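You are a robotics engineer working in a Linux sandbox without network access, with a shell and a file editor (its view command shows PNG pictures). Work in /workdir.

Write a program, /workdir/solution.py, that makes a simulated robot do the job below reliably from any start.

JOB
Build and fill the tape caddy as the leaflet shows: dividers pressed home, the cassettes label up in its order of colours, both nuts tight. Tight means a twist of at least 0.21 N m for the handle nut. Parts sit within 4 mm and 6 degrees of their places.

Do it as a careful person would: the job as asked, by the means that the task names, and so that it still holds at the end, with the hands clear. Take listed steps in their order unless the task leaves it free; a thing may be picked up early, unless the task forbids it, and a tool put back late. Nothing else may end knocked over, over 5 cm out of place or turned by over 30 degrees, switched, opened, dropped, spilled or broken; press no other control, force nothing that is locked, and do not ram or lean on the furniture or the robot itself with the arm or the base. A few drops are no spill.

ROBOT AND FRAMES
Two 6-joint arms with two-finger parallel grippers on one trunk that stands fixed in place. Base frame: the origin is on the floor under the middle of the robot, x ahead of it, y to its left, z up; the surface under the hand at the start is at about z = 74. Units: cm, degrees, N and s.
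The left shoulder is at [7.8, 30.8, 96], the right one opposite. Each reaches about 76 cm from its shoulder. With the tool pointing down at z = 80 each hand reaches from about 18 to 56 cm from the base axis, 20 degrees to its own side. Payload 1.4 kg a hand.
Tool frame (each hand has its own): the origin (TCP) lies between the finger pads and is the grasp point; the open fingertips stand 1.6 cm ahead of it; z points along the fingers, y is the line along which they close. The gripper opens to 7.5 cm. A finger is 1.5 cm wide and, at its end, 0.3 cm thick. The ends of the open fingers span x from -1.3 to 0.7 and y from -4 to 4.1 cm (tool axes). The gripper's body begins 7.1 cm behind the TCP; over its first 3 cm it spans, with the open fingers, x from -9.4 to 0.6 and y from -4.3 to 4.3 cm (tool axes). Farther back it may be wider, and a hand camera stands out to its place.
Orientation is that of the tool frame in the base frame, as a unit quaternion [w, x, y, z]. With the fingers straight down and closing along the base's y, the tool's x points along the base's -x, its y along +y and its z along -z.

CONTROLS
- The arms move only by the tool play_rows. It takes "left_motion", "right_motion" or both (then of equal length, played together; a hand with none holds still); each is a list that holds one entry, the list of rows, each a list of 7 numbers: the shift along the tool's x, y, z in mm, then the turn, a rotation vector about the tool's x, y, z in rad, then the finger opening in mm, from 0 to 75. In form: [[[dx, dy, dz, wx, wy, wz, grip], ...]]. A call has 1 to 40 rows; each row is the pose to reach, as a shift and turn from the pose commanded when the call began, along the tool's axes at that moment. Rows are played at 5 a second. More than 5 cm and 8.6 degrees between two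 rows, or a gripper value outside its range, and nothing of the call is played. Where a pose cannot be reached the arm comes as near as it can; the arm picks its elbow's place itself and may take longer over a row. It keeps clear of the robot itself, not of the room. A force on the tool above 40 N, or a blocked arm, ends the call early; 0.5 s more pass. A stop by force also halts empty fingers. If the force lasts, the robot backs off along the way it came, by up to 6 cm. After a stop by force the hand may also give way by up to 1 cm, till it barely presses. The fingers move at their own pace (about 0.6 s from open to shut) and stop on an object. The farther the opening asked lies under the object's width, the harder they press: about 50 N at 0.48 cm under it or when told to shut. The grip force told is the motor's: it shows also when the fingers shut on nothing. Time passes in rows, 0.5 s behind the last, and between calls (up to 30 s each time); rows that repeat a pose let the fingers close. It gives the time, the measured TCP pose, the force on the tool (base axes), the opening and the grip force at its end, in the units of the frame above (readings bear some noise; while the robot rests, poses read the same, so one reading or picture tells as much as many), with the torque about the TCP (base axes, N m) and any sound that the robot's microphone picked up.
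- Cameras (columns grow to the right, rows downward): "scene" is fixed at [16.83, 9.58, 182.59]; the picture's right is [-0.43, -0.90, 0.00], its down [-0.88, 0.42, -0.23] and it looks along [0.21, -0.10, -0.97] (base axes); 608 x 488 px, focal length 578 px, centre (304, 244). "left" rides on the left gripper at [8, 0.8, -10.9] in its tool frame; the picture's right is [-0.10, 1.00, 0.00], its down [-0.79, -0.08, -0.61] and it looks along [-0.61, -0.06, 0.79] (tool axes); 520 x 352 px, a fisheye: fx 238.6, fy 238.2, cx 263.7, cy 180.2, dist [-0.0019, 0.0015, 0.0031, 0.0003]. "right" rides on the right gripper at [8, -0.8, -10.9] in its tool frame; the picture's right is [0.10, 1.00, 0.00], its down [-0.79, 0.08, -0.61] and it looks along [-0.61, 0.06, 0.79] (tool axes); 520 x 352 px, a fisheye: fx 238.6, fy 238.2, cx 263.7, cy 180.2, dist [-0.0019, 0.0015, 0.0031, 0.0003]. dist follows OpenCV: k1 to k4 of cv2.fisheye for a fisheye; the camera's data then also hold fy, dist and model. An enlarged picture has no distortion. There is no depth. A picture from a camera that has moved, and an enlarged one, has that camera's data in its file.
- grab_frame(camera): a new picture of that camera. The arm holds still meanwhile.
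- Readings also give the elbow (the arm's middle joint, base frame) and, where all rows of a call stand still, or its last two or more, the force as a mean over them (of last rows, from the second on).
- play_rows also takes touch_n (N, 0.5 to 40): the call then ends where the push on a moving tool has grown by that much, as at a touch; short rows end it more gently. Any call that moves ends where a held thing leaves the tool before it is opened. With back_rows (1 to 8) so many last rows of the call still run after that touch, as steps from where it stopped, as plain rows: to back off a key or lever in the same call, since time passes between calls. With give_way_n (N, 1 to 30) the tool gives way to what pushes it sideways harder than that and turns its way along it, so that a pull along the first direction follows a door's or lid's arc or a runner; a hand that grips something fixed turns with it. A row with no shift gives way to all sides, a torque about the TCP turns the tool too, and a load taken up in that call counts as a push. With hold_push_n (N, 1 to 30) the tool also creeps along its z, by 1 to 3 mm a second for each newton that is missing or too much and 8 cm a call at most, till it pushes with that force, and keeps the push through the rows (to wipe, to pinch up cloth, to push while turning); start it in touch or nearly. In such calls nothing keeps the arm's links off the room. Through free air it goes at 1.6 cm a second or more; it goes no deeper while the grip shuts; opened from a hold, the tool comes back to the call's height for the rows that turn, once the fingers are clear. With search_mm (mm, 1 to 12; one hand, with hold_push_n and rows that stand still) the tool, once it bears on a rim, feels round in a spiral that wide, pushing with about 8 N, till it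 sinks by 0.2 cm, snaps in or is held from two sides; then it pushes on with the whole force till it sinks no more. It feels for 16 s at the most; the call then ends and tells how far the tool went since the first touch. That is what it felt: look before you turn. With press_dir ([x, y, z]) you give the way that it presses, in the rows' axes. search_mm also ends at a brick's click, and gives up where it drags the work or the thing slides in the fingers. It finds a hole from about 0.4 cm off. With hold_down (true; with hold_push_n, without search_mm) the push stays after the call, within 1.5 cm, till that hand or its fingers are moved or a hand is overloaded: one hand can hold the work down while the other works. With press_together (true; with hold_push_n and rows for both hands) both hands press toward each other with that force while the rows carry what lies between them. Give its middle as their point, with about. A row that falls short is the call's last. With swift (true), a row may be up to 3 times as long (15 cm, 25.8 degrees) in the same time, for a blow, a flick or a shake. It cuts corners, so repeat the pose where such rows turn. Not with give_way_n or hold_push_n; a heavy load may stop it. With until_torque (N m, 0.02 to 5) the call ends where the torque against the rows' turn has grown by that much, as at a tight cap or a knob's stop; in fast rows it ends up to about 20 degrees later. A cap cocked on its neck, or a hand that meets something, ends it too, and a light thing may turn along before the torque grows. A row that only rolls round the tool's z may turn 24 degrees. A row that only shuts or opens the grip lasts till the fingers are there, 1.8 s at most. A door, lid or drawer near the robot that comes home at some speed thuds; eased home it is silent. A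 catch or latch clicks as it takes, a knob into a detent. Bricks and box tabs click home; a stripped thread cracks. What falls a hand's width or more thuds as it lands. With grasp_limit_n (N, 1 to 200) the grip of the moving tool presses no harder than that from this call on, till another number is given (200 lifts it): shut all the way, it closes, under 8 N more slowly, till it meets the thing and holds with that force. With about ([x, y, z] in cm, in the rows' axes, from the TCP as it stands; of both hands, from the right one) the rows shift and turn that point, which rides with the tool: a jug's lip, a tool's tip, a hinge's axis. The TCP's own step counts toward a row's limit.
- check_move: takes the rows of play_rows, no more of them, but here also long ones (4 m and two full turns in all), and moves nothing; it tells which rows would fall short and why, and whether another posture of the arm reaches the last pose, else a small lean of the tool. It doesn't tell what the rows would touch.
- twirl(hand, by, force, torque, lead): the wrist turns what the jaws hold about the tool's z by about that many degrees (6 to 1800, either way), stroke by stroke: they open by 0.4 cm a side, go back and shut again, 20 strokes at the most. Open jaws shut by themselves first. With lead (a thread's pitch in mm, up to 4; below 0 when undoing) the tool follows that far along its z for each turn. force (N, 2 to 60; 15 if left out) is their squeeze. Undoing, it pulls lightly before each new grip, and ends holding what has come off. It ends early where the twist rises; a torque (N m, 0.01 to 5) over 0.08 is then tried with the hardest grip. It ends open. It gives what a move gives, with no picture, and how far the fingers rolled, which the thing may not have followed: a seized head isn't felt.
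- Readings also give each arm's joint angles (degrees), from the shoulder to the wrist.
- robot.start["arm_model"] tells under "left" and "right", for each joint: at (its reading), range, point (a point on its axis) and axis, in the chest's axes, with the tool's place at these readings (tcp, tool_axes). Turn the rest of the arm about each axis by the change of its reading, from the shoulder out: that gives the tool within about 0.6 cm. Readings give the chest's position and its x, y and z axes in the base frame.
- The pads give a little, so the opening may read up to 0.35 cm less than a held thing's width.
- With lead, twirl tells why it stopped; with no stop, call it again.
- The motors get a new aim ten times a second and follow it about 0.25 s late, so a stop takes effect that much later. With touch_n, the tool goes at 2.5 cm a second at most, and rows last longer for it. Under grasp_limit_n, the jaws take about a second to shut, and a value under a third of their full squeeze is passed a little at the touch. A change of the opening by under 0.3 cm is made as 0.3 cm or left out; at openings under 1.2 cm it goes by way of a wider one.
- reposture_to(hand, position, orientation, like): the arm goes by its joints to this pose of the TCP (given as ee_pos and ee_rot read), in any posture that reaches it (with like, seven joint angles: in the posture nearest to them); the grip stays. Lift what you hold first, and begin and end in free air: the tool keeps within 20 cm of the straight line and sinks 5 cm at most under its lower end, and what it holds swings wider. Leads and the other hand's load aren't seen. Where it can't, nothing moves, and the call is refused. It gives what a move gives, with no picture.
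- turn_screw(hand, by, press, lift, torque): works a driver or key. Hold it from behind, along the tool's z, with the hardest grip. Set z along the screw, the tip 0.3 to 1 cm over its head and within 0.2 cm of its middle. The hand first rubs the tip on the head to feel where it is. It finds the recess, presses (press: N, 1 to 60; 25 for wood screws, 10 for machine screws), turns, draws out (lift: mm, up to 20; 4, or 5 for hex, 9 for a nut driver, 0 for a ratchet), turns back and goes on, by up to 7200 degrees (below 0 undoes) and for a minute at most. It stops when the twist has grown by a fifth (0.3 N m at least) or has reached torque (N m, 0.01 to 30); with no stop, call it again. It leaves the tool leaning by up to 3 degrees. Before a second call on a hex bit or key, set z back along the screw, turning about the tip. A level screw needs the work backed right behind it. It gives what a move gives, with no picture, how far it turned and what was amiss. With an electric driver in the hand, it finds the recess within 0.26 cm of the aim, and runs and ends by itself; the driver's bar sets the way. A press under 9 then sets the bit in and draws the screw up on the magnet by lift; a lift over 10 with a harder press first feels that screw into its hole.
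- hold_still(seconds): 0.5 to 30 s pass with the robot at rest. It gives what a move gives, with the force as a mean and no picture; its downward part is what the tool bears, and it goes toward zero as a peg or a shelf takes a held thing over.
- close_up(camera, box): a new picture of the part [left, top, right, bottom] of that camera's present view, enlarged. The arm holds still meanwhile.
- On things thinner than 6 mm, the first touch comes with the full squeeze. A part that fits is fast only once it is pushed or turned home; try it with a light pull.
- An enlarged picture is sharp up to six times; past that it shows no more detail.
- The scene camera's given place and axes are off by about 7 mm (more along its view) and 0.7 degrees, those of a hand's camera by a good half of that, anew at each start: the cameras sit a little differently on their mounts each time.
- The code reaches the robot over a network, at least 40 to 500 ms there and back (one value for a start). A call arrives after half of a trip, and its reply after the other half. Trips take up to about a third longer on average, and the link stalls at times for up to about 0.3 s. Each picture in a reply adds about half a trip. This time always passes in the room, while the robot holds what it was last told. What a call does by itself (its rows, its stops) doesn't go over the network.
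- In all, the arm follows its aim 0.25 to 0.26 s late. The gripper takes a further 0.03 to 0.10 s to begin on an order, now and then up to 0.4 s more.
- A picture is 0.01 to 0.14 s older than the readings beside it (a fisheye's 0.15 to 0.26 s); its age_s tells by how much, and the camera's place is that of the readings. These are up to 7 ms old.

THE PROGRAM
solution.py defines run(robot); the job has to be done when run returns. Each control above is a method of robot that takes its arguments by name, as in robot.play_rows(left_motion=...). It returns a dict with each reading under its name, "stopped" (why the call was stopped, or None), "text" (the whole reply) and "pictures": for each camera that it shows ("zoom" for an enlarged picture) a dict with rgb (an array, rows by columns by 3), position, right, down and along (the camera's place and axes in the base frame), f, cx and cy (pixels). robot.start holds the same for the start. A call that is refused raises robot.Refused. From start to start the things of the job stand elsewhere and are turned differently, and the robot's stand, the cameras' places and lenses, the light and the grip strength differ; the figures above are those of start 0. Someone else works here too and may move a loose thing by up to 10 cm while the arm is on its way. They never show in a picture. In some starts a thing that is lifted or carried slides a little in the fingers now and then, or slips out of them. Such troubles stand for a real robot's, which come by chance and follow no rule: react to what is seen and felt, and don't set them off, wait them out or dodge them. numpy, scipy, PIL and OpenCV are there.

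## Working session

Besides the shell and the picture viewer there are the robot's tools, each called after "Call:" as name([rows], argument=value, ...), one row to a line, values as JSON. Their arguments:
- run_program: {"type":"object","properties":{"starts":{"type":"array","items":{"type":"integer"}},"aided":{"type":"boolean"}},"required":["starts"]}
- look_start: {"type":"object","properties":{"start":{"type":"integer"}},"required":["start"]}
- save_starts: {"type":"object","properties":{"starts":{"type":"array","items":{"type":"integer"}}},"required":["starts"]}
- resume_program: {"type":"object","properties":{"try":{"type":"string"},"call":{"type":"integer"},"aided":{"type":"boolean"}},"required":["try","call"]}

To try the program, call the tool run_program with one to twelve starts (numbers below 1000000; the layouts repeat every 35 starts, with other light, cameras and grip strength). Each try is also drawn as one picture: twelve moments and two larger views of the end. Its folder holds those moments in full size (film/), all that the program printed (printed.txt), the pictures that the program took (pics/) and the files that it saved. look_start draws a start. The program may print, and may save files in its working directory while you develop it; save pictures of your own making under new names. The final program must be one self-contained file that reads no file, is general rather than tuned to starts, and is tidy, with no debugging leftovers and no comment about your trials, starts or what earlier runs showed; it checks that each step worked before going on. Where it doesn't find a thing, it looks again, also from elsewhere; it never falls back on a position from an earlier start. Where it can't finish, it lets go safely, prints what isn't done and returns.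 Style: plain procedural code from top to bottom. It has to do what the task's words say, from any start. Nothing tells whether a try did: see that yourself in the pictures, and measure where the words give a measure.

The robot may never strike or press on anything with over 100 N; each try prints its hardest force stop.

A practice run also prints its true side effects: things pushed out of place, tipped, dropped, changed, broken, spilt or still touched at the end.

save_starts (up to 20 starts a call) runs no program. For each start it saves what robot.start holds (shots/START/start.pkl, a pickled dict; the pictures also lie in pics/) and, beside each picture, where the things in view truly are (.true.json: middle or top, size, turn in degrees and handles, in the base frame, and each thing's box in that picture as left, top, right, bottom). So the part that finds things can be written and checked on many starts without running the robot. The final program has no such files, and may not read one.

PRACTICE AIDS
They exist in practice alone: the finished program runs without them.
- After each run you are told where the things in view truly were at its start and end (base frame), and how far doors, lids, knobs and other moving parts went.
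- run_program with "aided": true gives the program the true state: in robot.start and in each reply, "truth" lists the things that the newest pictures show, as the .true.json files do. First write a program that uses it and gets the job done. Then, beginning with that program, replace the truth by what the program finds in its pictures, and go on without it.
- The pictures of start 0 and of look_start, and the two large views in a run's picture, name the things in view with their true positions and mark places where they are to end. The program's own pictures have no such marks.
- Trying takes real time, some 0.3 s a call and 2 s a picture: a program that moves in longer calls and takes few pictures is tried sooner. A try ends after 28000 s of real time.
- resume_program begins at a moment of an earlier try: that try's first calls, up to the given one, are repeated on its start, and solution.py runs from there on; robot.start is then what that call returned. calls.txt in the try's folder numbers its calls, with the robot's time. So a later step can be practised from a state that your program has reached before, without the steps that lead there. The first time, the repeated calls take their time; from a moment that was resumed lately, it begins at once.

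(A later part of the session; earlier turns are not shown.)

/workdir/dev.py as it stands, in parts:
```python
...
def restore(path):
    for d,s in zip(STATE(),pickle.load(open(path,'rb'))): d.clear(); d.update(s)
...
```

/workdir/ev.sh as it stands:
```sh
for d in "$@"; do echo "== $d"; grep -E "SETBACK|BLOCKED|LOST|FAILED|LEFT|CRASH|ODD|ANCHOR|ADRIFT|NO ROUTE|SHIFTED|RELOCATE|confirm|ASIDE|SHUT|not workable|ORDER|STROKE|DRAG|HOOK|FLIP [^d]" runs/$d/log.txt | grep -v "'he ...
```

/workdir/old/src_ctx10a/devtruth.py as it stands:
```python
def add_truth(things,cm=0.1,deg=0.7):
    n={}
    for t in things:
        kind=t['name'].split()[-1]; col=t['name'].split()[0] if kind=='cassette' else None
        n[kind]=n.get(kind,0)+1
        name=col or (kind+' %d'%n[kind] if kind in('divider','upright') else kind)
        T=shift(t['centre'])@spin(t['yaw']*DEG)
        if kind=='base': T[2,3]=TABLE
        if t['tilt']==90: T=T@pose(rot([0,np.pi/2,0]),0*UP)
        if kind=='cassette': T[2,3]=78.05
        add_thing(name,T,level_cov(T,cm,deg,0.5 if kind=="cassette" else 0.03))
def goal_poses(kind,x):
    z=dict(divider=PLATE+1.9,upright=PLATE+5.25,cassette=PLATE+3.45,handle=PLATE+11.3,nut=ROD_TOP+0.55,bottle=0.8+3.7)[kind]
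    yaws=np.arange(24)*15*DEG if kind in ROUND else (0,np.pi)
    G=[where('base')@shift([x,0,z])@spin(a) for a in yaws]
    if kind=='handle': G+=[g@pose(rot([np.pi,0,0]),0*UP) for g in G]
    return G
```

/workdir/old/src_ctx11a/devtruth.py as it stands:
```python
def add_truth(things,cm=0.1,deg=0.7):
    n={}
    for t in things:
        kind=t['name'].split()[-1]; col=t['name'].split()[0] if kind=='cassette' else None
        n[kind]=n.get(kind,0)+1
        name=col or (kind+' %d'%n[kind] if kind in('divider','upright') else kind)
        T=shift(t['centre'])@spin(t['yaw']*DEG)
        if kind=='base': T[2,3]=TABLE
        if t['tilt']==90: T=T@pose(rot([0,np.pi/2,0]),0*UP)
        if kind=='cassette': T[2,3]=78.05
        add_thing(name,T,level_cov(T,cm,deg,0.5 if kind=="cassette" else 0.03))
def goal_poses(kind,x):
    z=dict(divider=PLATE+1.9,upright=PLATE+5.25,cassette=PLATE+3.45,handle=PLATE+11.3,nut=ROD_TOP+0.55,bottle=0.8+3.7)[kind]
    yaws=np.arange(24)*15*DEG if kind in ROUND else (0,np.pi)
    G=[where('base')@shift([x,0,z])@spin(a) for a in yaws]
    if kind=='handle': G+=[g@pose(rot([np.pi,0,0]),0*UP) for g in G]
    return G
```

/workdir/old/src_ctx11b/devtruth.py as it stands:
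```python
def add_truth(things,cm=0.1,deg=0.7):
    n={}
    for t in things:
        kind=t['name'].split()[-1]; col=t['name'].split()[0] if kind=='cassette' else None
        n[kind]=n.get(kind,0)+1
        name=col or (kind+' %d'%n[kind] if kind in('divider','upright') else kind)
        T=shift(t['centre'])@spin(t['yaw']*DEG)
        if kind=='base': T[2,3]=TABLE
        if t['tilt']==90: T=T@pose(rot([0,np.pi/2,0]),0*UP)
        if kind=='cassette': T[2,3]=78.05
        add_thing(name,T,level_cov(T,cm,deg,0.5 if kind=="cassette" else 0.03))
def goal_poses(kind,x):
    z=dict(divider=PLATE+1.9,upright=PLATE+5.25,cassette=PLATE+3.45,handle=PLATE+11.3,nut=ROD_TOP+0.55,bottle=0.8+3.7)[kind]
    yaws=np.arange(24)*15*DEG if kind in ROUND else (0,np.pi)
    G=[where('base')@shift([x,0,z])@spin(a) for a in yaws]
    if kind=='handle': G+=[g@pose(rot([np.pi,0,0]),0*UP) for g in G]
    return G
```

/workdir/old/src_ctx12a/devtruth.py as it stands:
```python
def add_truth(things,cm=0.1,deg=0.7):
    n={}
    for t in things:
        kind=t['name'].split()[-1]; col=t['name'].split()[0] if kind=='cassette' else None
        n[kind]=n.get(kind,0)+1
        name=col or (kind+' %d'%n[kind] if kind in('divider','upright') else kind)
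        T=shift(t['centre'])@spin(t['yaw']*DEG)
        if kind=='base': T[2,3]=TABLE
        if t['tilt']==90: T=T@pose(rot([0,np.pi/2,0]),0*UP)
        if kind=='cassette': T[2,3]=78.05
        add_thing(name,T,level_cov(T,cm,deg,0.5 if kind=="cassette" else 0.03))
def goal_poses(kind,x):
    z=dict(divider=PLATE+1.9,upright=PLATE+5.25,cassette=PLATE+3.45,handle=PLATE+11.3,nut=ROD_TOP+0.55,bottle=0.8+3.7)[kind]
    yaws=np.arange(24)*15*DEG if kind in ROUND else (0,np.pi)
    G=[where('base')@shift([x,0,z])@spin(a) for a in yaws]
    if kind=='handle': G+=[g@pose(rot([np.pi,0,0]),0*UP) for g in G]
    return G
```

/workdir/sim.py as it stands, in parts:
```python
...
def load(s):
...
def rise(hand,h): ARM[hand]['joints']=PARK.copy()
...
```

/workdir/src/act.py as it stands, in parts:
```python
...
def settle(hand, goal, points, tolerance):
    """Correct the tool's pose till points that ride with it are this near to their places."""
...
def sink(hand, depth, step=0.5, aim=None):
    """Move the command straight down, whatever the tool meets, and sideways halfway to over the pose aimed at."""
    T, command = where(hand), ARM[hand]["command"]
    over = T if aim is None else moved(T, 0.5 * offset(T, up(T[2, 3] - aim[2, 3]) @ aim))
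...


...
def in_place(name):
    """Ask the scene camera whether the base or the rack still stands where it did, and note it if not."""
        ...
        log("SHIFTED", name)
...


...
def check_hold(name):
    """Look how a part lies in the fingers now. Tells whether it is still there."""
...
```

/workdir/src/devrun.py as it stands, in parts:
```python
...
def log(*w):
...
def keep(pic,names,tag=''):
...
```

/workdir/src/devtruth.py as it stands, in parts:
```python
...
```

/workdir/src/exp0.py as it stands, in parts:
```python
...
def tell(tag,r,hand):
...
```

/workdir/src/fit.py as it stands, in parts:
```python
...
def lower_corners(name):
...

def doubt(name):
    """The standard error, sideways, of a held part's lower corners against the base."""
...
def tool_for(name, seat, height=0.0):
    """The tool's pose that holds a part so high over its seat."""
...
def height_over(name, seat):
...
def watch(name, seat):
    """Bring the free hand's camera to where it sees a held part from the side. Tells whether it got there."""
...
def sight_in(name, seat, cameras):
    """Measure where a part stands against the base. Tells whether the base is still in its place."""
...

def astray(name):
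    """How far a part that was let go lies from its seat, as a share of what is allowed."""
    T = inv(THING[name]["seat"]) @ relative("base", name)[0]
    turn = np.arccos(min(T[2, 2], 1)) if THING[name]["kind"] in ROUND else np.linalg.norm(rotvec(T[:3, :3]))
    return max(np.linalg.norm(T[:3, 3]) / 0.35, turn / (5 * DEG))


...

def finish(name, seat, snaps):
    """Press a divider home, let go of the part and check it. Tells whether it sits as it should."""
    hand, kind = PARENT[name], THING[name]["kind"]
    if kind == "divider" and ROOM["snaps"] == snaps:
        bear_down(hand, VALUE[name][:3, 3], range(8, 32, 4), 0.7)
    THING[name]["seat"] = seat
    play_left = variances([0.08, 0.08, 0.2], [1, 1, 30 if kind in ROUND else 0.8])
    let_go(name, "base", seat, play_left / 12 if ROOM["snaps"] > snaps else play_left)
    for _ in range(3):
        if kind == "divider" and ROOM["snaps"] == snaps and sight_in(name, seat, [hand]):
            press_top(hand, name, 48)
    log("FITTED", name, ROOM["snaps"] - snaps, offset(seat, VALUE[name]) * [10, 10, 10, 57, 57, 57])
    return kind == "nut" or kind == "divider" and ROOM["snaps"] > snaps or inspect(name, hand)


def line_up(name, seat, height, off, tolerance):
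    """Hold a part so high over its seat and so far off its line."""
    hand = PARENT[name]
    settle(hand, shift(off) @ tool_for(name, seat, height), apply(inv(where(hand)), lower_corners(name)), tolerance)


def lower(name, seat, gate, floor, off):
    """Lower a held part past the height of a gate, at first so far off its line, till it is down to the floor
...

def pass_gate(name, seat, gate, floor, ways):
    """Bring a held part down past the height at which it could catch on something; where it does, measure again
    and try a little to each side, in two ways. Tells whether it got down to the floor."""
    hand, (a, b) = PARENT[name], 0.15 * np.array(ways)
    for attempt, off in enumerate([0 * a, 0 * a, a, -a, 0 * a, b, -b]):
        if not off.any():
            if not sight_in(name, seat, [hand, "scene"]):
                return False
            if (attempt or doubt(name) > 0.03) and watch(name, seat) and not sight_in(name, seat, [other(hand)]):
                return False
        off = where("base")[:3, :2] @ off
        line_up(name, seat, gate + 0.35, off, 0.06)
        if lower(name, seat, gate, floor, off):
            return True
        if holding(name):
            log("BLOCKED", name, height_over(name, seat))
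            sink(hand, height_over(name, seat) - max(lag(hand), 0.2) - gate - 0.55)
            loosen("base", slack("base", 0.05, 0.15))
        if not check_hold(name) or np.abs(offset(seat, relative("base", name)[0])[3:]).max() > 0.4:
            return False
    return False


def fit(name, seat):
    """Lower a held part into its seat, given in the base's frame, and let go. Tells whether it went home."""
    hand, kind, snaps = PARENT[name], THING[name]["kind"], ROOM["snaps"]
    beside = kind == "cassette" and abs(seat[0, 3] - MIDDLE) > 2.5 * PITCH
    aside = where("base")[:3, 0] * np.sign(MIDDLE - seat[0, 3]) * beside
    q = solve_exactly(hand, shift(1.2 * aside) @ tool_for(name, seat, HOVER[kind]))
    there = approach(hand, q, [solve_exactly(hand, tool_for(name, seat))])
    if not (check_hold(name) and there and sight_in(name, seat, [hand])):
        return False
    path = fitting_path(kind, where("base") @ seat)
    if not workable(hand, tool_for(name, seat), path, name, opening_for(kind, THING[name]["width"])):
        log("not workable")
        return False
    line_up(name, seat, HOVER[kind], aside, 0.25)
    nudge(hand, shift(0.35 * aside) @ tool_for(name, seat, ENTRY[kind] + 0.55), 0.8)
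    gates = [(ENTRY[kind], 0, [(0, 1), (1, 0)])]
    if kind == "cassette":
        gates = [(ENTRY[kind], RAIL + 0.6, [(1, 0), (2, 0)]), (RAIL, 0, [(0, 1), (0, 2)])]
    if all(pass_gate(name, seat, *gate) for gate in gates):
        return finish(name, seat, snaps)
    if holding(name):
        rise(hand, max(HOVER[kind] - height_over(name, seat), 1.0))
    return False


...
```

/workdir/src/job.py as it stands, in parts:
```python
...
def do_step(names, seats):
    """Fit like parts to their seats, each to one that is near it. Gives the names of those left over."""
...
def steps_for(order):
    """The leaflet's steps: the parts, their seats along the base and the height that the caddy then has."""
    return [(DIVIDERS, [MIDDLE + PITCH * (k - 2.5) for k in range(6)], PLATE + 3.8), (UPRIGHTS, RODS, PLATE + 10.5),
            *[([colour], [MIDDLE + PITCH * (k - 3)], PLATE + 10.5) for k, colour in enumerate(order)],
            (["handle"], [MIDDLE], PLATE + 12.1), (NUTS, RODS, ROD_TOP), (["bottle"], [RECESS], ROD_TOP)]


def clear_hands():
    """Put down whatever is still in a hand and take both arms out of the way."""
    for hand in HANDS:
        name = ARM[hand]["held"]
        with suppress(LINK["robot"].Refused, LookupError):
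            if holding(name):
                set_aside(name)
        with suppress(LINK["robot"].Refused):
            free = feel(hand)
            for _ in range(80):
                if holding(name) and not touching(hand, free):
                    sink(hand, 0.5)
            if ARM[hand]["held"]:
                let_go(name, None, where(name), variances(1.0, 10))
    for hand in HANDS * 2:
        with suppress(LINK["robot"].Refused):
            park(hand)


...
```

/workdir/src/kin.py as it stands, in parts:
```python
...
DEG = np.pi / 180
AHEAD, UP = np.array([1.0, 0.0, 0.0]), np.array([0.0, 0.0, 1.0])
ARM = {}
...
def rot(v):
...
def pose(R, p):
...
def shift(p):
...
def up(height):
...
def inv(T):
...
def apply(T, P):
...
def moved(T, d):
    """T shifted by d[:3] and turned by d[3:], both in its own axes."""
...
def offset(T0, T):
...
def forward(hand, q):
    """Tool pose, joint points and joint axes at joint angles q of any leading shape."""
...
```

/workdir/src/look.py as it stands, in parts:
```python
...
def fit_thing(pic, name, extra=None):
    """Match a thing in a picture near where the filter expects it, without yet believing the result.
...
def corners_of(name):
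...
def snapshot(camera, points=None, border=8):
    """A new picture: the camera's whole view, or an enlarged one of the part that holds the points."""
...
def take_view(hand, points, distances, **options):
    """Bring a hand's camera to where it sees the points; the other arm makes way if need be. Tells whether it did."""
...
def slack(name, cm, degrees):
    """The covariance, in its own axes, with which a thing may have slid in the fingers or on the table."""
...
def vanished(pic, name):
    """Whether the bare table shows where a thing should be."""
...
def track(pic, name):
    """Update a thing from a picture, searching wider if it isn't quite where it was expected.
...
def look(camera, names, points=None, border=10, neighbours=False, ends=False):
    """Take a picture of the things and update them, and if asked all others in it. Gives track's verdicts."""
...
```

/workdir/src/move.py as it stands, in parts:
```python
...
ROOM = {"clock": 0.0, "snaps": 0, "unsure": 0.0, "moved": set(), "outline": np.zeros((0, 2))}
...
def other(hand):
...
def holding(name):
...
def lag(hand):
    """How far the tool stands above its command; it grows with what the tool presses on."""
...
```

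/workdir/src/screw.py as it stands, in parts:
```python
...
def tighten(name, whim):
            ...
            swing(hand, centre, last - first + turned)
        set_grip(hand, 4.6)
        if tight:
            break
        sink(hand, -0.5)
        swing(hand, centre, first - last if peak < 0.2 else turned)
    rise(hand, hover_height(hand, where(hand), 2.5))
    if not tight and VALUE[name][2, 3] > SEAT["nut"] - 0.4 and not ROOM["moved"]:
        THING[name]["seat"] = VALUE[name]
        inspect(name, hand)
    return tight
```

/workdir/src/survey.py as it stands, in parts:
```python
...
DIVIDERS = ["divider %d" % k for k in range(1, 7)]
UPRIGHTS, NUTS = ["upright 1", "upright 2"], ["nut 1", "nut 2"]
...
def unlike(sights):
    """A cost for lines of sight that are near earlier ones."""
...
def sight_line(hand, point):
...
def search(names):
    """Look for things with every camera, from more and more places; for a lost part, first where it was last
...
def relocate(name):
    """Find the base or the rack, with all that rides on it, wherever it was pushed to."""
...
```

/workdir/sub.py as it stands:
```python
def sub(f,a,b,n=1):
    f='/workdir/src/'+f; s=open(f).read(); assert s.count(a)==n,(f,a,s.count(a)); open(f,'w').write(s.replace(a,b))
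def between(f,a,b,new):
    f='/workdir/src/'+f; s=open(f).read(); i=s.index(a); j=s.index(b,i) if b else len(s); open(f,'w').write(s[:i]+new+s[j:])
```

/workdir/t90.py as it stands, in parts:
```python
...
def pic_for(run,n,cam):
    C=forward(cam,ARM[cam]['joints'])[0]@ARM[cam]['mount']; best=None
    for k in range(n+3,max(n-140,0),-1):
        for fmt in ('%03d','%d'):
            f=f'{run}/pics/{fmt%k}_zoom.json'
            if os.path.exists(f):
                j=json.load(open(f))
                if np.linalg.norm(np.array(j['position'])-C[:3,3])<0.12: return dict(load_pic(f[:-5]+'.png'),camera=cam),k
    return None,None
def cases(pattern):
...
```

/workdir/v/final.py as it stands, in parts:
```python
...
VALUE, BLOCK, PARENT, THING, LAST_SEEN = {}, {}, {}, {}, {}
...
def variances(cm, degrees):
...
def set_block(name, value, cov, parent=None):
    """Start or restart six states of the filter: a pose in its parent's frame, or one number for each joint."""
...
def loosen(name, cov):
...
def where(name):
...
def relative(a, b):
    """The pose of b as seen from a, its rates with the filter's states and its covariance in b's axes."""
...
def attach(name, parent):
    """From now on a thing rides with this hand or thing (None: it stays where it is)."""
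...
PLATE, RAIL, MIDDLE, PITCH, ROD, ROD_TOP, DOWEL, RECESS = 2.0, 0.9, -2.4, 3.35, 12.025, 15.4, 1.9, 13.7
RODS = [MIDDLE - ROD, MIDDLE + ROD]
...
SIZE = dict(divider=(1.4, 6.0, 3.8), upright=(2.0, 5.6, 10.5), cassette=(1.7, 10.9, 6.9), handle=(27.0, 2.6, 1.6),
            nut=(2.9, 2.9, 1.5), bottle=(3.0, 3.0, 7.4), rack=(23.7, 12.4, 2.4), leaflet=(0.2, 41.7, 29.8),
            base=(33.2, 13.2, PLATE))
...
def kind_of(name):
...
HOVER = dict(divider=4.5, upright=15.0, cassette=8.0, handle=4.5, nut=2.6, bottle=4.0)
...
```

```bash
cd /workdir && cat runs/036_start37/pics/1178_zoom.json; echo; python - <<'EOF'
exec(open('dev.py').read())
restore('runs/036_start37/state1179.pkl')
print(forward('left',ARM['left']['joints'])[0]@ARM['left']['mount'])
import glob
for f in sorted(glob.glob('runs/036_start37/pics/1[12]*json'))[20:75]:
    print(f[-16:],np.round(json.load(open(f))['position'],1))
EOF
```

```text
{"position": [29.26, 29.9, 92.57], "right": [0.1324, 0.9909, -0.0242], "down": [0.552, -0.0535, 0.8322], "along": [0.8233, -0.1235, -0.554], "f": 482.3, "cx": 281.5, "cy": 451.7, "age_s": 0.18}
[[-0.119  0.454  0.883 42.118]
 [ 0.946  0.323 -0.039 16.168]
 [-0.303  0.83  -0.467 94.606]
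 [ 0.     0.     0.     1.   ]]
/1140_right.json [51.6 -8.9 96.8]
s/1141_zoom.json [51.6 -8.9 96.8]
s/1156_left.json [43.1 21.5 91. ]
s/1157_zoom.json [43.1 21.5 91. ]
s/1159_zoom.json [ 38.2  58.4 171.3]
s/1160_zoom.json [ 38.2  58.4 171.3]
s/1171_left.json [ 41.9  22.2 101. ]
s/1172_zoom.json [ 41.9  22.2 101. ]
s/1173_zoom.json [ 38.2  58.4 171.3]
s/1175_zoom.json [ 38.2  58.4 171.3]
s/1176_zoom.json [33.  27.9 94.8]
s/1178_zoom.json [29.3 29.9 92.6]
s/1182_zoom.json [29.3 29.9 89. ]
s/1185_zoom.json [29.2 30.  97.6]
s/1189_zoom.json [ 38.2  58.4 171.3]
s/1191_zoom.json [43.9 18.1 98.9]
s/1192_left.json [44.  18.2 98.9]
s/1193_zoom.json [43.9 18.2 98.8]
s/1196_left.json [43.  18.1 94. ]
s/1197_zoom.json [43. 18. 94.]
s/1198_zoom.json [ 38.2  58.4 171.3]
s/1199_zoom.json [ 38.2  58.4 171.3]
s/1205_zoom.json [43.2 18.1 93.8]
s/1206_left.json [43.2 18.1 93.8]
s/1207_zoom.json [43.2 18.1 93.8]
s/1208_zoom.json [ 38.2  58.4 171.3]
s/1209_zoom.json [ 38.2  58.4 171.3]
/1211_right.json [ 49.9 -12.7  99.9]
s/1212_zoom.json [ 49.9 -12.7  99.9]
s/1220_left.json [43.4 18.2 91.1]
s/1221_zoom.json [43.4 18.2 91. ]
s/1222_zoom.json [ 38.2  58.4 171.3]
s/1223_zoom.json [ 38.2  58.4 171.3]
/1225_right.json [ 56.9 -12.3  98.3]
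s/1226_zoom.json [ 56.9 -12.3  98.3]
s/1243_left.json [42.1 16.2 94.6]
s/1244_zoom.json [42.1 16.2 94.6]
s/1245_zoom.json [ 38.2  58.4 171.3]
s/1247_zoom.json [ 38.2  58.4 171.3]
s/1248_left.json [34.7 33.9 93.9]
cs/124_zoom.json [ 38.2  58.4 171.3]
s/1250_zoom.json [29.7 39.8 92.4]
s/1255_zoom.json [29.7 39.9 88.1]
s/1258_zoom.json [29.8 39.9 96.6]
cs/125_zoom.json [ 38.2  58.4 171.3]
s/1262_zoom.json [ 38.2  58.4 171.3]
s/1264_zoom.json [43.5 14.7 97.4]
s/1265_left.json [43.6 14.7 97.6]
s/1266_zoom.json [43.6 14.7 97.5]
s/1268_left.json [43.5 14.9 94.3]
s/1269_zoom.json [43.5 14.9 94.3]
s/1270_zoom.json [ 38.2  58.4 171.3]
s/1271_zoom.json [ 38.2  58.4 171.3]
s/1282_left.json [43.6 15.  91. ]
s/1283_zoom.json [43.6 15.  91.2]
```

```bash
cd /workdir && sed -i 's/for k in range(n+3,max(n-140,0),-1):/for k in range(n,n+260):/; s/<0.12: return/<0.06: return/' t90.py && export OMP_NUM_THREADS=1 OPENBLAS_NUM_THREADS=1; (python t90.py '036_start3*' ; python t90.py '036_start5*';  python t90.py '035_*') > v/a.txt & python t90.py '036_start4*' > v/b.txt; wait; cat v/a.txt v/b.txt | cut -c5- | awk 'NR<=14 || $4>0.45 || substr($5,1,4)<0.85'; cat v/a.txt v/b.txt | wc -l
```

```text
start37 1033 gre 0.484 0.79/132 [-0.01  0.13 -0.9] | 0.65/130 [ 0.10  0.18  2.5] | 0.85/119 [-0.34 -0.02 -1.3]
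start37 1108 red 0.0898 0.92/178 [-0.01 -0.04 -0.3] | 0.92/181 [ 0.24  0.21  0.5] | 0.93/178 [ 0.05  0.02 -0.2]
start37 1179 blu 0.759 0.72/158 [-0.09  0.22  0.7] | 0.89/160 [-0.47  0.48 -4.9] | 0.92/172 [-0.47  0.48 -5.0]
start37 1254 yel 0.247 0.91/121 [ 0.02  0.01 -0.0] | 0.88/130 [ 0.07  0.41  6.8] | 0.91/138 [ 0.23  0.21  0.6]
start37 1316 pur 0.296 1.00/140 [-0.13 -0.05 -0.3] | 0.97/146 [ 0.07  0.12  0.3] | 1.00/146 [-0.04  0.02 -0.1]
start37 1371 ora 0.595 0.92/125 [-0.03 -0.18 -0.2] | 0.72/129 [ 0.25  0.06  0.6] | 0.78/129 [ 0.18  0.00  0.3]
start37 1434 bla 0.513 0.89/125 [-0.09  0.07  0.0] | 0.84/121 [ 0.11  0.19  0.5] | 0.91/123 [-0.15  0.04 -0.1]
start38 695 gre 0.336 0.77/129 [ 0.06  0.06 -0.3] | 0.75/130 [ 0.05  0.08 -0.2] | 0.83/129 [-0.39  0.35 -1.0]
start38 747 red 0.148 0.92/145 [ 0.04 -0.05  0.6] | 0.88/145 [-0.24  0.15  0.1] | 0.85/145 [-0.34  0.22 -0.3]
start38 804 blu 0.331 0.89/116 [ 0.06  0.04  0.4] | 0.92/113 [ 0.10  0.01  0.6] | 0.77/117 [-0.35  0.37 -0.8]
start38 862 yel 0.192 0.94/128 [ 0.10 -0.03  0.1] | 0.87/127 [-0.08  0.11 -0.0] | 0.73/129 [ 0.02  0.35 -5.1]
start38 919 pur 0.32 0.92/182 [ 0.01  0.11 -0.1] | 0.90/182 [ 0.01  0.12 -0.1] | 0.92/181 [-0.04  0.16 -0.3]
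start38 995 ora 0.497 0.91/140 [ 0.07 -0.00 -0.0] | 0.87/171 [ 0.06  0.00  0.0] | 0.90/145 [-0.18  0.12 -0.4]
start38 1050 bla 0.357 0.68/170 [ 0.10  0.04  0.1] | 0.70/179 [ 0.19  0.15  1.9] | 0.65/179 [ 0.08  0.13 -2.9]
start50 886 blu 0.649 1.00/113 [-0.20 -0.00 -1.3] | 0.91/114 [-0.28 -0.01  3.7] | 1.00/113 [-0.35 -0.01 -2.5]
start51 999 pur 0.852 0.96/120 [-0.26 -0.01 -0.0] | 0.96/119 [-0.43 -0.08 -0.3] | 0.96/119 [-0.50 -0.12 -0.4]
start51 1054 ora 0.493 0.88/113 [-0.11 -0.08 -0.2] | 0.82/114 [ 0.51  0.26  0.9] | 0.93/113 [-0.19 -0.12 -0.3]
start51 1116 bla 0.591 0.89/155 [-0.12 -0.04  0.1] | 0.73/143 [-0.03  0.38  5.3] | 0.84/132 [-0.41  0.01 -2.4]
start52 880 blu 0.661 1.00/136 [-0.20 -0.11 -0.3] | 1.00/136 [-0.14 -0.05 -0.1] | 1.00/139 [-0.27 -0.17 -0.6]
start52 1011 pur 0.454 1.00/147 [-0.14 -0.04  0.0] | 0.99/140 [-0.20 -0.08 -0.1] | 1.00/147 [-0.19 -0.07 -0.1]
start52 1163 bla 0.189 0.76/139 [-0.07  0.02  0.2] | 0.75/139 [ 0.09  0.12  0.5] | 0.71/143 [-0.07  0.27 -2.1]
start35 765 gre 0.292 0.67/82 [-0.07 -0.05 -0.2] | 0.70/82 [-0.05 -0.03 -0.1] | 0.66/82 [-0.06 -0.04 -0.2]
start35 880 blu 0.626 0.96/114 [-0.18  0.12 -1.5] | 0.90/114 [-0.10  0.06  1.5] | 0.97/114 [-0.32  0.02 -1.9]
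start35 1005 pur 0.54 0.98/131 [-0.16  0.02 -0.3] | 0.93/131 [-0.14  0.03 -0.2] | 0.98/131 [-0.32 -0.08 -0.6]
start35 1075 ora 0.57 0.88/131 [ 0.01  0.17  0.4] | 0.86/129 [ 0.17  0.29  0.9] | 0.88/131 [ 0.06  0.21  0.5]
start35 1164 bla 0.568 0.72/159 [ 0.03  0.16 -0.1] | 0.71/165 [ 0.29  0.30  0.3] | 0.73/163 [ 0.15  0.23  0.0]
start36 904 gre 0.454 0.92/170 [-0.10  0.01  0.2] | 0.94/142 [-0.15 -0.01  0.2] | 0.96/164 [-0.21 -0.03  0.1]
start36 1117 blu 0.968 0.98/110 [-0.15 -0.26 -0.3] | 0.98/110 [-0.10 -0.23 -0.1] | 0.98/110 [-0.20 -0.30 -0.4]
start36 1171 yel 0.57 0.85/149 [-0.11  0.06  0.3] | 0.87/155 [-0.24  0.00  0.1] | 0.96/155 [-0.43 -0.09 -0.2]
start36 1228 pur 0.524 0.98/155 [-0.10  0.06 -0.1] | 0.96/137 [-0.08  0.06  0.1] | 0.99/130 [-0.30 -0.06 -0.4]
start39 814 red 0.485 0.93/131 [-0.09  0.03 -0.1] | 0.93/132 [ 0.10  0.19  0.4] | 0.93/131 [-0.09  0.03 -0.2]
start39 1025 pur 0.591 0.97/138 [-0.17  0.01 -0.0] | 0.97/138 [-0.24 -0.02 -0.1] | 0.97/138 [-0.35 -0.07 -0.2]
start39 1082 ora 0.498 0.79/159 [-0.12  0.06  0.1] | 0.82/170 [-0.04  0.08  0.2] | 0.71/191 [-0.43 -0.04 -0.2]
start39 1173 bla 0.426 0.70/131 [-0.12  0.02 -0.3] | 0.74/122 [ 0.07  0.36  7.1] | 0.74/131 [-0.36  0.04 -1.9]
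start45 996 yel 0.568 0.94/164 [-0.15  0.01  0.0] | 0.68/165 [ 0.06  0.39  4.2] | 0.87/163 [-0.50  0.15 -4.1]
start45 1078 pur 0.554 0.95/132 [-0.16 -0.07 -0.0] | 0.81/130 [ 0.25  0.25  1.0] | 0.96/131 [-0.27 -0.15 -0.3]
start53 1039 yel 0.453 0.95/164 [-0.11 -0.11 -0.5] | 0.87/164 [-0.14  0.10  3.6] | 0.95/164 [-0.13 -0.12 -0.6]
start53 1291 bla 0.365 0.79/108 [-0.04  0.07  0.3] | 0.69/108 [ 0.15  0.23  1.8] | 0.76/110 [-0.26  0.23 -2.7]
start42 638 gre 0.518 0.80/120 [ 0.13  0.07 -0.2] | 0.96/120 [ 0.55 -0.10  0.8] | 0.93/120 [ 0.39 -0.04 -0.0]
start42 685 red 0.172 0.82/170 [ 0.04 -0.00  0.2] | 0.82/170 [ 0.04  0.00  0.2] | 0.83/170 [ 0.04  0.00  0.2]
start42 939 pur 0.721 1.00/116 [ 0.18 -0.12  0.5] | 0.97/116 [ 0.25 -0.19  0.7] | 0.98/116 [ 0.16 -0.11  0.4]
start44 984 yel 0.421 0.79/169 [-0.14  0.04  0.1] | 0.79/169 [-0.15  0.05  0.1] | 0.80/169 [-0.15  0.06  0.0]
start44 1172 bla 0.51 0.72/110 [ 0.07  0.15  1.3] | 0.72/110 [ 0.05  0.17  1.3] | 0.70/113 [ 0.16  0.16 -6.6]
start46 764 gre 0.454 0.85/130 [ 0.11  0.06 -0.3] | 0.96/130 [ 0.40 -0.06  0.0] | 0.85/130 [ 0.12  0.06 -0.3]
start46 818 red 0.322 0.82/174 [ 0.10  0.05 -0.0] | 0.82/174 [ 0.10  0.06 -0.0] | 0.82/174 [ 0.10  0.06 -0.0]
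start46 1069 ora 0.492 0.96/158 [ 0.09 -0.05  0.3] | 0.95/158 [ 0.08 -0.04  0.4] | 0.93/158 [-0.17  0.14 -0.3]
start46 1123 bla 0.475 0.74/109 [ 0.05  0.06 -0.1] | 0.85/114 [-0.27  0.24 -0.4] | 0.73/113 [-0.38  0.36 -1.6]
start47 818 gre 0.455 0.86/142 [-0.11  0.12  0.1] | 0.62/117 [ 0.04  0.41  6.0] | 0.91/142 [-0.45  0.01 -0.2]
start47 1199 bla 0.309 0.68/149 [ 0.01  0.03 -0.2] | 0.73/152 [ 0.00  0.09  2.1] | 0.84/148 [-0.04  0.01 -0.4]
start48 693 gre 0.354 0.81/149 [-0.12 -0.00  0.0] | 0.68/148 [-0.13  0.05  2.2] | 0.81/146 [-0.29  0.05 -1.7]
start48 821 blu 0.528 0.98/121 [-0.15 -0.11 -0.5] | 0.98/123 [-0.08 -0.05 -0.3] | 0.98/121 [-0.17 -0.13 -0.6]
start49 883 red 0.463 0.93/148 [-0.15 -0.04  0.1] | 0.78/129 [ 0.11  0.18  1.0] | 0.64/134 [-0.07  0.44 -2.7]
start49 1063 yel 0.406 0.83/124 [-0.08 -0.02 -0.9] | 0.89/122 [ 0.26  0.26  0.8] | 0.85/124 [-0.05  0.02 -0.3]
start49 1259 ora 0.229 0.83/123 [ 0.04  0.04  0.0] | 0.87/126 [ 0.34  0.28  0.9] | 0.85/123 [ 0.19  0.16  0.4]
start49 1343 bla 0.325 0.77/120 [-0.04  0.08  0.3] | 0.77/123 [ 0.36  0.28  0.8] | 0.80/123 [ 0.23  0.21  0.6]
112
```

```bash
cd /workdir && cat > t91.py <<'EOF'
exec(open('t90.py').read().split("if __name__")[0])
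for run,n,name,old,pic in cases(sys.argv[1]):
    kind,seat=THING[name]['kind'],THING[name]['seat']
    caught = [(RAIL / 2, 0.083), (RAIL / 2, -0.083)] if kind == "cassette" else [(1.1, 0)]
    poses = [up(z) @ seat @ pose(rot([lean, 0, 0]), 0 * UP) for z, lean in [(0, 0)] + caught]
    marks=[]
    for T in poses:
        set_block(name, T, variances([0.1, 0.3, 0.2], [1, 2, 1]), "base"); marks.append(fit_thing(pic,name)['share'])
    s=sight_line(pic['camera'],where(name)[:3,3])
    print(kind[:3],run[9:],n,name[:3],old,'lead %.2f'%(marks[0]-max(marks[1:])),np.round(marks,2),'along %.2f'%abs(s@where(name)[:3,np.argmax(SIZE[kind][:2])]),flush=True)
EOF
export OMP_NUM_THREADS=1 OPENBLAS_NUM_THREADS=1; (python t91.py '036_start3*' ; python t91.py '036_start5*';  python t91.py '035_*') > v/a.txt & python t91.py '036_start4*' > v/b.txt; wait; cat v/a.txt v/b.txt | sort -k7,7g | head -40; cat v/a.txt v/b.txt | awk '{n[$1]++; s[$1]+=$7} END{for(k in n) print k,n[k],s[k]/n[k]}'; cat v/a.txt v/b.txt | awk '$1=="cas"{b=int($NF*5); n[b]++; s[b]+=$7} END{for(k in n) print k,n[k],s[k]/n[k]}'
```

```text
cas start46 1123 bla 0.475 lead -0.18 [0.74 0.92 0.75] along 0.85
cas start37 1179 blu 0.759 lead -0.17 [0.75 0.73 0.91] along 0.65
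cas start38 747 red 0.148 lead -0.12 [0.85 0.97 0.88] along 0.77
cas start47 1143 ora 0.182 lead -0.10 [0.86 0.74 0.95] along 0.55
cas start38 862 yel 0.192 lead -0.09 [0.88 0.97 0.75] along 0.78
cas start35 765 gre 0.292 lead -0.08 [0.66 0.73 0.65] along 0.21
cas start47 1199 bla 0.309 lead -0.07 [0.67 0.74 0.73] along 0.80
cas start42 685 red 0.172 lead -0.05 [0.84 0.88 0.82] along 0.40
cas start36 1289 ora 0.319 lead -0.04 [0.87 0.91 0.72] along 0.59
cas start39 753 gre 0.119 lead -0.03 [0.94 0.97 0.91] along 0.18
cas start45 936 blu 0.243 lead -0.03 [0.95 0.89 0.98] along 0.54
cas start44 984 yel 0.421 lead -0.02 [0.78 0.67 0.8 ] along 0.46
cas start49 1259 ora 0.229 lead -0.02 [0.83 0.83 0.85] along 0.60
cas start53 1140 pur 0.412 lead -0.02 [0.98 0.87 1.  ] along 0.60
cas start35 880 blu 0.626 lead -0.01 [0.97 0.94 0.98] along 0.65
cas start36 1117 blu 0.968 lead -0.01 [0.98 0.99 0.94] along 0.65
cas start38 1050 bla 0.357 lead -0.01 [0.69 0.69 0.63] along 0.86
cas start38 995 ora 0.497 lead -0.01 [0.85 0.82 0.85] along 0.88
cas start39 1082 ora 0.498 lead -0.01 [0.79 0.59 0.8 ] along 0.87
cas start39 814 red 0.485 lead -0.01 [0.93 0.94 0.93] along 0.57
cas start46 818 red 0.322 lead -0.01 [0.82 0.78 0.83] along 0.44
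cas start46 879 blu 0.377 lead -0.01 [0.92 0.93 0.92] along 0.71
cas start46 995 pur 0.172 lead -0.01 [0.98 0.88 0.99] along 0.39
cas start50 1096 ora 0.289 lead -0.01 [0.94 0.77 0.95] along 0.72
cas start50 754 gre 0.362 lead -0.01 [0.89 0.9  0.9 ] along 0.72
cas start51 1054 ora 0.493 lead -0.01 [0.96 0.77 0.97] along 0.74
cas start51 886 blu 0.288 lead -0.01 [0.91 0.84 0.92] along 0.63
cas start51 999 pur 0.852 lead -0.01 [0.96 0.97 0.8 ] along 0.77
cas start52 1011 pur 0.454 lead -0.01 [0.99 0.97 0.99] along 0.63
cas start53 1198 ora 0.233 lead -0.01 [0.95 0.8  0.96] along 0.60
bot start37 2028 bot 0.25 lead 0.00 [1. 1.] along 0.89
cas start36 1350 bla 0.42 lead 0.00 [0.87 0.79 0.87] along 0.63
cas start37 1316 pur 0.296 lead 0.00 [1.   0.94 1.  ] along 0.56
cas start38 804 blu 0.331 lead 0.00 [1.   1.   0.82] along 0.72
cas start39 1025 pur 0.591 lead 0.00 [0.98 0.94 0.98] along 0.81
cas start44 1172 bla 0.51 lead 0.00 [0.86 0.86 0.74] along 0.82
cas start46 1069 ora 0.492 lead -0.00 [0.95 0.95 0.88] along 0.75
cas start48 1099 bla 0.377 lead 0.00 [0.89 0.65 0.88] along 0.57
cas start48 821 blu 0.528 lead 0.00 [0.98 0.96 0.98] along 0.55
cas start48 948 pur 0.345 lead 0.00 [0.86 0.81 0.86] along 0.66
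bot 16 0.179375
cas 112 0.0288393
upr 32 0.2075
han 11 0.206364
0 1 -0.03
1 2 -0.045
2 25 0.0208
3 62 0.0329032
4 22 0.0359091
```

```bash
cd /workdir && cat > e2.py <<'EOF'
from sub import *
between('fit.py','def astray(name):','def finish(name','''def astray(pic, name, seat):
    """Match a part in its seat and as if caught on what it has to pass. Gives the best match's share of edges and
    how far that lies from the seat, as a share of what is allowed, or None if the picture can't tell."""
    caught = [(RAIL / 2, 0.083), (RAIL / 2, -0.083)] if kind_of(name) == "cassette" else [(1.1, 0)]
    fits = []
    for z, lean in caught + [(0, 0)]:
        set_block(name, up(z) @ seat @ pose(rot([lean, 0, 0]), 0 * UP), variances([0.1, 0.25, 0.2], [2, 2, 1]), "base")
        fit = fit_thing(pic, name)
        miss = offset(seat, moved(VALUE[name], fit["change"])) / [0.4, 0.55, 0.35, 3.2 * DEG, 5.5 * DEG, 5.5 * DEG]
        fits.append((fit["share"] - 0.03 * (z > 0), np.abs(miss).max()))
    log("inspected", name, pic["camera"], np.array(fits).ravel(), fit["count"], miss)
    if vanished(pic, name) or fit["count"] > 27 and max(fits)[0] < 0.4:
        return 0.0, np.inf
    if fit["count"] < 12 or max(fits)[0] < 0.55:
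        return None
    set_block(name, seat, variances([0.08, 0.1, 0.05], [0.5, 2, 1]), "base")
    track(pic, name)
    keep(pic, [name])
    return max(fits)


def inspect(name, seat, hand):
    """Look from the side whether a part sits on its seat. If it doesn't, it counts as loose again."""
    sights, good, bad, length = [], 0, 0, where(name)[:3, np.argmax(SIZE[kind_of(name)][:2])]
    for camera, distances in ((hand, (16, 28)), (other(hand), (18, 34)), (hand, (22, 36)), (other(hand), (24, 40))):
        if abs(good - bad) < 2 and take_view(camera, corners_of(name), distances, hidden=[name], slopes=(25, 55),
                                             liking=lambda sight: unlike(sights)(sight) + 5 * (sight @ length) ** 2):
            sights.append(sight_line(camera, where(name)[:3, 3]))
            if look(camera, ["base"], corners_of(name), 200)["base"] is False and not in_place("base"):
                relocate("base")
                continue
            seen = astray(snapshot(camera, corners_of(name), 20), name, seat)
            if seen:
                good += (seen[1] < 1) * (2 if seen[0] > 0.85 and seen[1] < 0.6 else 1)
                bad += seen[1] >= 1
    if bad > good:
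        attach(name, None)
        loosen(name, variances(0.3, 4))
    return bad <= good


''')
sub('fit.py','''    THING[name]["seat"] = seat
    play_left''','''    play_left''')
sub('fit.py','or inspect(name, hand)','or inspect(name, seat, hand)')
sub('screw.py','''        THING[name]["seat"] = VALUE[name]
        inspect(name, hand)''','''        inspect(name, VALUE[name], hand)''')
between('fit.py','def pass_gate(','def fit(name','''def pass_gate(name, seat, gate, floor, ways):
    """Bring a held part down past the height at which it could catch on something; where it does, measure again
    and try a little to each side, in two ways. Tells whether it got down to the floor."""
    hand, (a, b) = PARENT[name], 0.15 * np.array(ways)
    for attempt, off in enumerate([0 * a, 0 * a, a, -a, 0 * a, b, -b]):
        if not holding(name) or lag(hand) > 1 and height_over(name, seat) > gate + 1.3:
            return False
        if not off.any():
            if not sight_in(name, seat, [hand, "scene"]):
                return False
            if (attempt or doubt(name) > 0.03) and watch(name, seat) and not sight_in(name, seat, [other(hand)]):
                return False
        off = where("base")[:3, :2] @ off
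        line_up(name, seat, gate + 0.35, off, 0.06)
        if lower(name, seat, gate, floor, off):
            return True
        if not holding(name) or height_over(name, seat) > gate + 1.3:
            return False
        log("BLOCKED", name, height_over(name, seat))
        sink(hand, min(height_over(name, seat) - gate - 0.55, 0) - max(lag(hand), 0.2))
        loosen("base", slack("base", 0.05, 0.15))
        if holding(name) and check_hold(name) and np.abs(offset(seat, relative("base", name)[0])[3:]).max() > 0.4:
            return False
    return False


''')
sub('fit.py','''    if holding(name):
        rise(hand, max(HOVER[kind] - height_over(name, seat), 1.0))
    return False
''','''    rise(hand, max(HOVER[kind] - height_over(name, seat), 1.5))
    check_hold(name)
    return False
''')
sub('fit.py','''    hand = PARENT[name]
    settle(hand, shift(off) @ tool_for(name, seat, height), apply(inv(where(hand)), lower_corners(name)), tolerance)
''','''    hand, T = PARENT[name], shift(off) @ tool_for(name, seat, height)
    if holding(name):
        settle(hand, T, apply(inv(where(hand)), lower_corners(name)), tolerance)
''')
sub('job.py','''    return [(DIVIDERS, [MIDDLE + PITCH * (k - 2.5) for k in range(6)], PLATE + 3.8), (UPRIGHTS, RODS, PLATE + 10.5),
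            *[([colour], [MIDDLE + PITCH * (k - 3)], PLATE + 10.5) for k, colour in enumerate(order)],''','''    return [(DIVIDERS, SEATS_AT["divider"], PLATE + 3.8), (UPRIGHTS, RODS, PLATE + 10.5),
            *[([colour], [x], PLATE + 10.5) for colour, x in zip(order, SEATS_AT["cassette"])],''')
EOF
python e2.py; grep -n '"seat"' src/*.py | grep -v exp; cat build.py; cat > src/exp16.py <<'EOF'

RESUME='/workdir/runs/036_start37/state1179.pkl'
_rest=rest_of_job
def rest_of_job():
    for n in ('green','red','blue'):
        log('RESULT',n,inspect(n,THING[n]['seat'],'left'))
    _rest()
EOF
python build.py devrun devjob exp16
```

```text
import sys
mods='kin state cam shapes parts track look find move plan goal survey act fit screw drag job'.split()+sys.argv[1:]
open('/workdir/solution.py','w').write(''.join(open(f'/workdir/src/{m}.py').read() for m in mods))
```

Call:
resume_program(try="036_start37", call=1179)

```text
start 37: the program ran to its end; ended at 3115 s after 1013 calls; force stops 0; side effects: none; picture: runs/037_start37/film.png
truly, at the start (base frame, cm): caddy base middle [63.5, 17.1, 81.7], turned -87.0 degrees; caddy upright middle [47.7, -34.0, 79.2], turned 90.0 degrees; caddy upright middle [60.7, -21.9, 79.2], turned -44.0 degrees; caddy handle middle [40.6, 6.7, 74.8], turned -91.0 degrees; head cleaner bottle middle [47.3, 7.1, 77.7], turned 116.0 degrees; green cassette middle [42.0, 34.8, 78.0], turned -93.0 degrees; red cassette middle [42.5, 44.7, 78.0], turned -93.0 degrees; blue cassette middle [41.8, 28.2, 78.0], turned -93.0 degrees; yellow cassette middle [42.2, 38.1, 78.0], turned -93.0 degrees; purple cassette middle [42.6, 48.0, 78.0], turned -93.0 degrees; orange cassette middle [41.9, 31.5, 78.0], turned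 -93.0 degrees; black cassette middle [42.3, 41.4, 78.0], turned -93.0 degrees; tape divider middle [51.2, -9.7, 74.7], turned 41.0 degrees; tape divider middle [53.5, -22.2, 74.7], turned 171.0 degrees; tape divider middle [73.4, -19.2, 74.7], turned 111.0 degrees; tape divider middle [37.1, -13.2, 74.7], turned 17.0 degrees
truly, at the end (base frame, cm): caddy base middle [55.7, 10.0, 81.7], turned -95.0 degrees; caddy upright middle [54.9, 0.3, 81.2], turned 85.0 degrees; caddy upright middle [56.8, 24.4, 81.2], turned 86.0 degrees; caddy handle middle [55.9, 12.5, 87.3], turned -95.0 degrees; head cleaner bottle middle [54.6, -3.5, 78.4], turned 120.0 degrees; green cassette middle [56.7, 22.5, 79.4], turned -94.0 degrees; red cassette middle [56.3, 19.0, 79.4], turned -95.0 degrees; blue cassette middle [56.1, 15.7, 79.4], turned -95.0 degrees; yellow cassette middle [55.9, 12.5, 79.4], turned -95.0 degrees; purple cassette middle [55.7, 9.0, 79.4], turned -95.0 degrees; orange cassette middle [55.3, 5.7, 79.4], turned -94.0 degrees; black cassette middle [55.1, 2.2, 79.4], turned -95.0 degrees; tape divider middle [55.2, 4.0, 77.9], turned -94.0 degrees; tape divider middle [55.5, 7.4, 77.9], turned 85.0 degrees; tape divider middle [55.7, 10.7, 77.9], turned -95.0 degrees; handle nut middle [56.8, 24.4, 88.8], turned -21.0 degrees
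```

```bash
cd /workdir && grep -E "inspected|RESULT" runs/037_start37/log.txt | cut -c1-170; ./ev.sh 037_start37; cat > src/exp17.py <<'EOF'

RESUME='/workdir/runs/036_start41/state0337.pkl'
_rest=rest_of_job
def rest_of_job():
    ROOM['order']=ROOM['order']
    log('FOUND',search(['divider 4']))
    done=[n for n in DIVIDERS if PARENT.get(n)=='base']
    do_step([n for n in DIVIDERS if n not in done][:0]+['divider 4','divider 3'],[x for x in SEATS_AT['divider'] if not any(abs(VALUE[n][0,3]-x)<1 for n in done)])
EOF
python build.py devrun devjob exp17
```

```text
[1182 1695s 2] inspected green left [0.9  0.16 0.89 0.14 0.92 0.13] 73 [ 0.13 -0.07  0.05 -0.02  0.07  0.07]
[1182 1695s 2] RESULT green True
[1185 1699s 2] inspected red left [0.88 0.28 0.89 0.23 0.91 0.19] 143 [ 0.    0.19  0.    0.04 -0.05  0.03]
[1185 1699s 2] RESULT red True
[1188 1701s 3] inspected blue left [0.8  1.48 0.85 1.46 0.88 1.49] 137 [-0.28 -0.87  1.31 -1.49 -0.11 -0.1 ]
[1191 1705s 3] inspected blue right [0.92 1.56 0.92 1.59 0.95 1.57] 129 [-0.05 -0.84  1.42 -1.57  0.06 -0.04]
[1191 1705s 3] RESULT blue False
[1261 1776s 9] inspected blue left [0.84 0.14 0.92 0.26 0.94 0.26] 153 [-0.26  0.1  -0.05  0.06  0.13  0.01]
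[1351 1878s 15] inspected yellow left [0.68 1.44 0.68 0.73 0.74 0.41] 126 [ 0.38  0.09  0.41  0.03  0.07 -0.09]
[1354 1881s 15] inspected yellow right [0.71 0.61 0.7  0.48 0.77 0.36] 129 [ 0.36 -0.11  0.17 -0.09  0.06 -0.02]
[1413 1953s 19] inspected purple left [0.87 0.35 0.87 0.33 0.9  0.31] 167 [-0.25  0.    0.31  0.07  0.03 -0.04]
[1484 2042s 26] inspected orange left [0.67 0.62 0.64 1.03 0.78 0.28] 106 [-0.28 -0.12  0.09 -0.15 -0.09  0.03]
[1487 2045s 26] inspected orange right [0.79 0.3  0.79 0.29 0.82 0.3 ] 57 [ 0.15  0.3  -0.01 -0.1  -0.04 -0.05]
[1550 2129s 31] inspected black left [0.61 0.28 0.57 0.55 0.67 0.34] 111 [-0.34 -0.04  0.09  0.08 -0.11 -0.09]
[1553 2131s 31] inspected black right [0.88 0.32 0.93 0.32 0.93 0.31] 69 [-0.31 -0.12  0.06  0.06 -0.05  0.07]
[1606 2196s 35] inspected handle right [0.59 1.46 0.94 0.4 ] 108 [ 0.27  0.05  0.06 -0.4  -0.05  0.02]
[2190 3103s 56] inspected bottle right [0.73 1.41 1.   0.39] 49 [ 0.07  0.14  0.39  0.31  0.04 -0.  ]
== 037_start37
[1237 1752s 7] BLOCKED blue 0.71
[1297 1822s 12] BLOCKED yellow 3.88
[1311 1838s 13] BLOCKED yellow 3.84
[1445 1997s 23] BLOCKED orange 3.84
[1458 2010s 24] BLOCKED orange 3.8
[1642 2240s 38] BLOCKED nut 2 0.514
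[1663 2262s 40] BLOCKED nut 2 0.609
[1680 2281s 40] STROKE left 110 -0.707 [-0.71  0.    1.11]
[1945 2698s 47] BLOCKED nut 1 0.497
[1964 2716s 48] STROKE left 140 -0.819 [-0.57  0.    1.37]
[2190 3103s 59] NO ROUTE left
```

Call:
resume_program(try="036_start41", call=337)

```text
start 41: the program ran to its end; ended at 837 s after 149 calls; force stops 0; side effects: none; picture: runs/038_start41/film.png
truly, at the start (base frame, cm): caddy base middle [48.4, -1.7, 81.7], turned -89.0 degrees; caddy upright middle [55.7, -25.3, 79.2], turned 61.0 degrees; caddy upright middle [63.8, -28.1, 79.2], turned -27.0 degrees; caddy handle middle [36.8, -9.1, 74.8], turned -98.0 degrees; head cleaner bottle middle [45.6, -29.4, 77.7], turned 74.0 degrees; green cassette middle [38.5, 31.7, 78.0], turned -86.0 degrees; red cassette middle [37.7, 41.5, 78.0], turned -86.0 degrees; blue cassette middle [39.0, 25.1, 78.0], turned -86.0 degrees; yellow cassette middle [38.2, 35.0, 78.0], turned -86.0 degrees; purple cassette middle [37.5, 44.8, 78.0], turned -86.0 degrees; orange cassette middle [38.7, 28.4, 78.0], turned -86.0 degrees; black cassette middle [38.0, 38.3, 78.0], turned -86.0 degrees; tape divider middle [42.6, -37.1, 74.7], turned 64.0 degrees; tape divider middle [64.2, -13.4, 74.7], turned -164.0 degrees; tape divider middle [58.7, -38.8, 74.7], turned -91.0 degrees; tape divider middle [42.3, -48.1, 74.7], turned 94.0 degrees
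truly, at the end (base frame, cm): caddy base middle [48.4, -1.8, 81.7], turned -89.0 degrees; caddy upright middle [55.7, -25.3, 79.2], turned 61.0 degrees; caddy upright middle [63.8, -28.1, 79.2], turned -27.0 degrees; caddy handle middle [36.8, -9.1, 74.8], turned -98.0 degrees; head cleaner bottle middle [45.6, -29.4, 77.7], turned 74.0 degrees; green cassette middle [38.5, 31.7, 78.0], turned -86.0 degrees; red cassette middle [37.7, 41.5, 78.0], turned -86.0 degrees; blue cassette middle [39.0, 25.1, 78.0], turned -86.0 degrees; yellow cassette middle [38.2, 35.0, 78.0], turned -86.0 degrees; purple cassette middle [37.5, 44.8, 78.0], turned -86.0 degrees; orange cassette middle [38.7, 28.4, 78.0], turned -86.0 degrees; black cassette middle [38.0, 38.3, 78.0], turned -86.0 degrees; tape divider middle [48.5, -7.7, 77.9], turned -89.0 degrees; tape divider middle [48.2, 9.0, 77.9], turned -89.0 degrees; tape divider middle [48.4, -1.0, 77.9], turned 91.0 degrees; tape divider middle [42.3, -48.1, 74.7], turned 94.0 degrees
```

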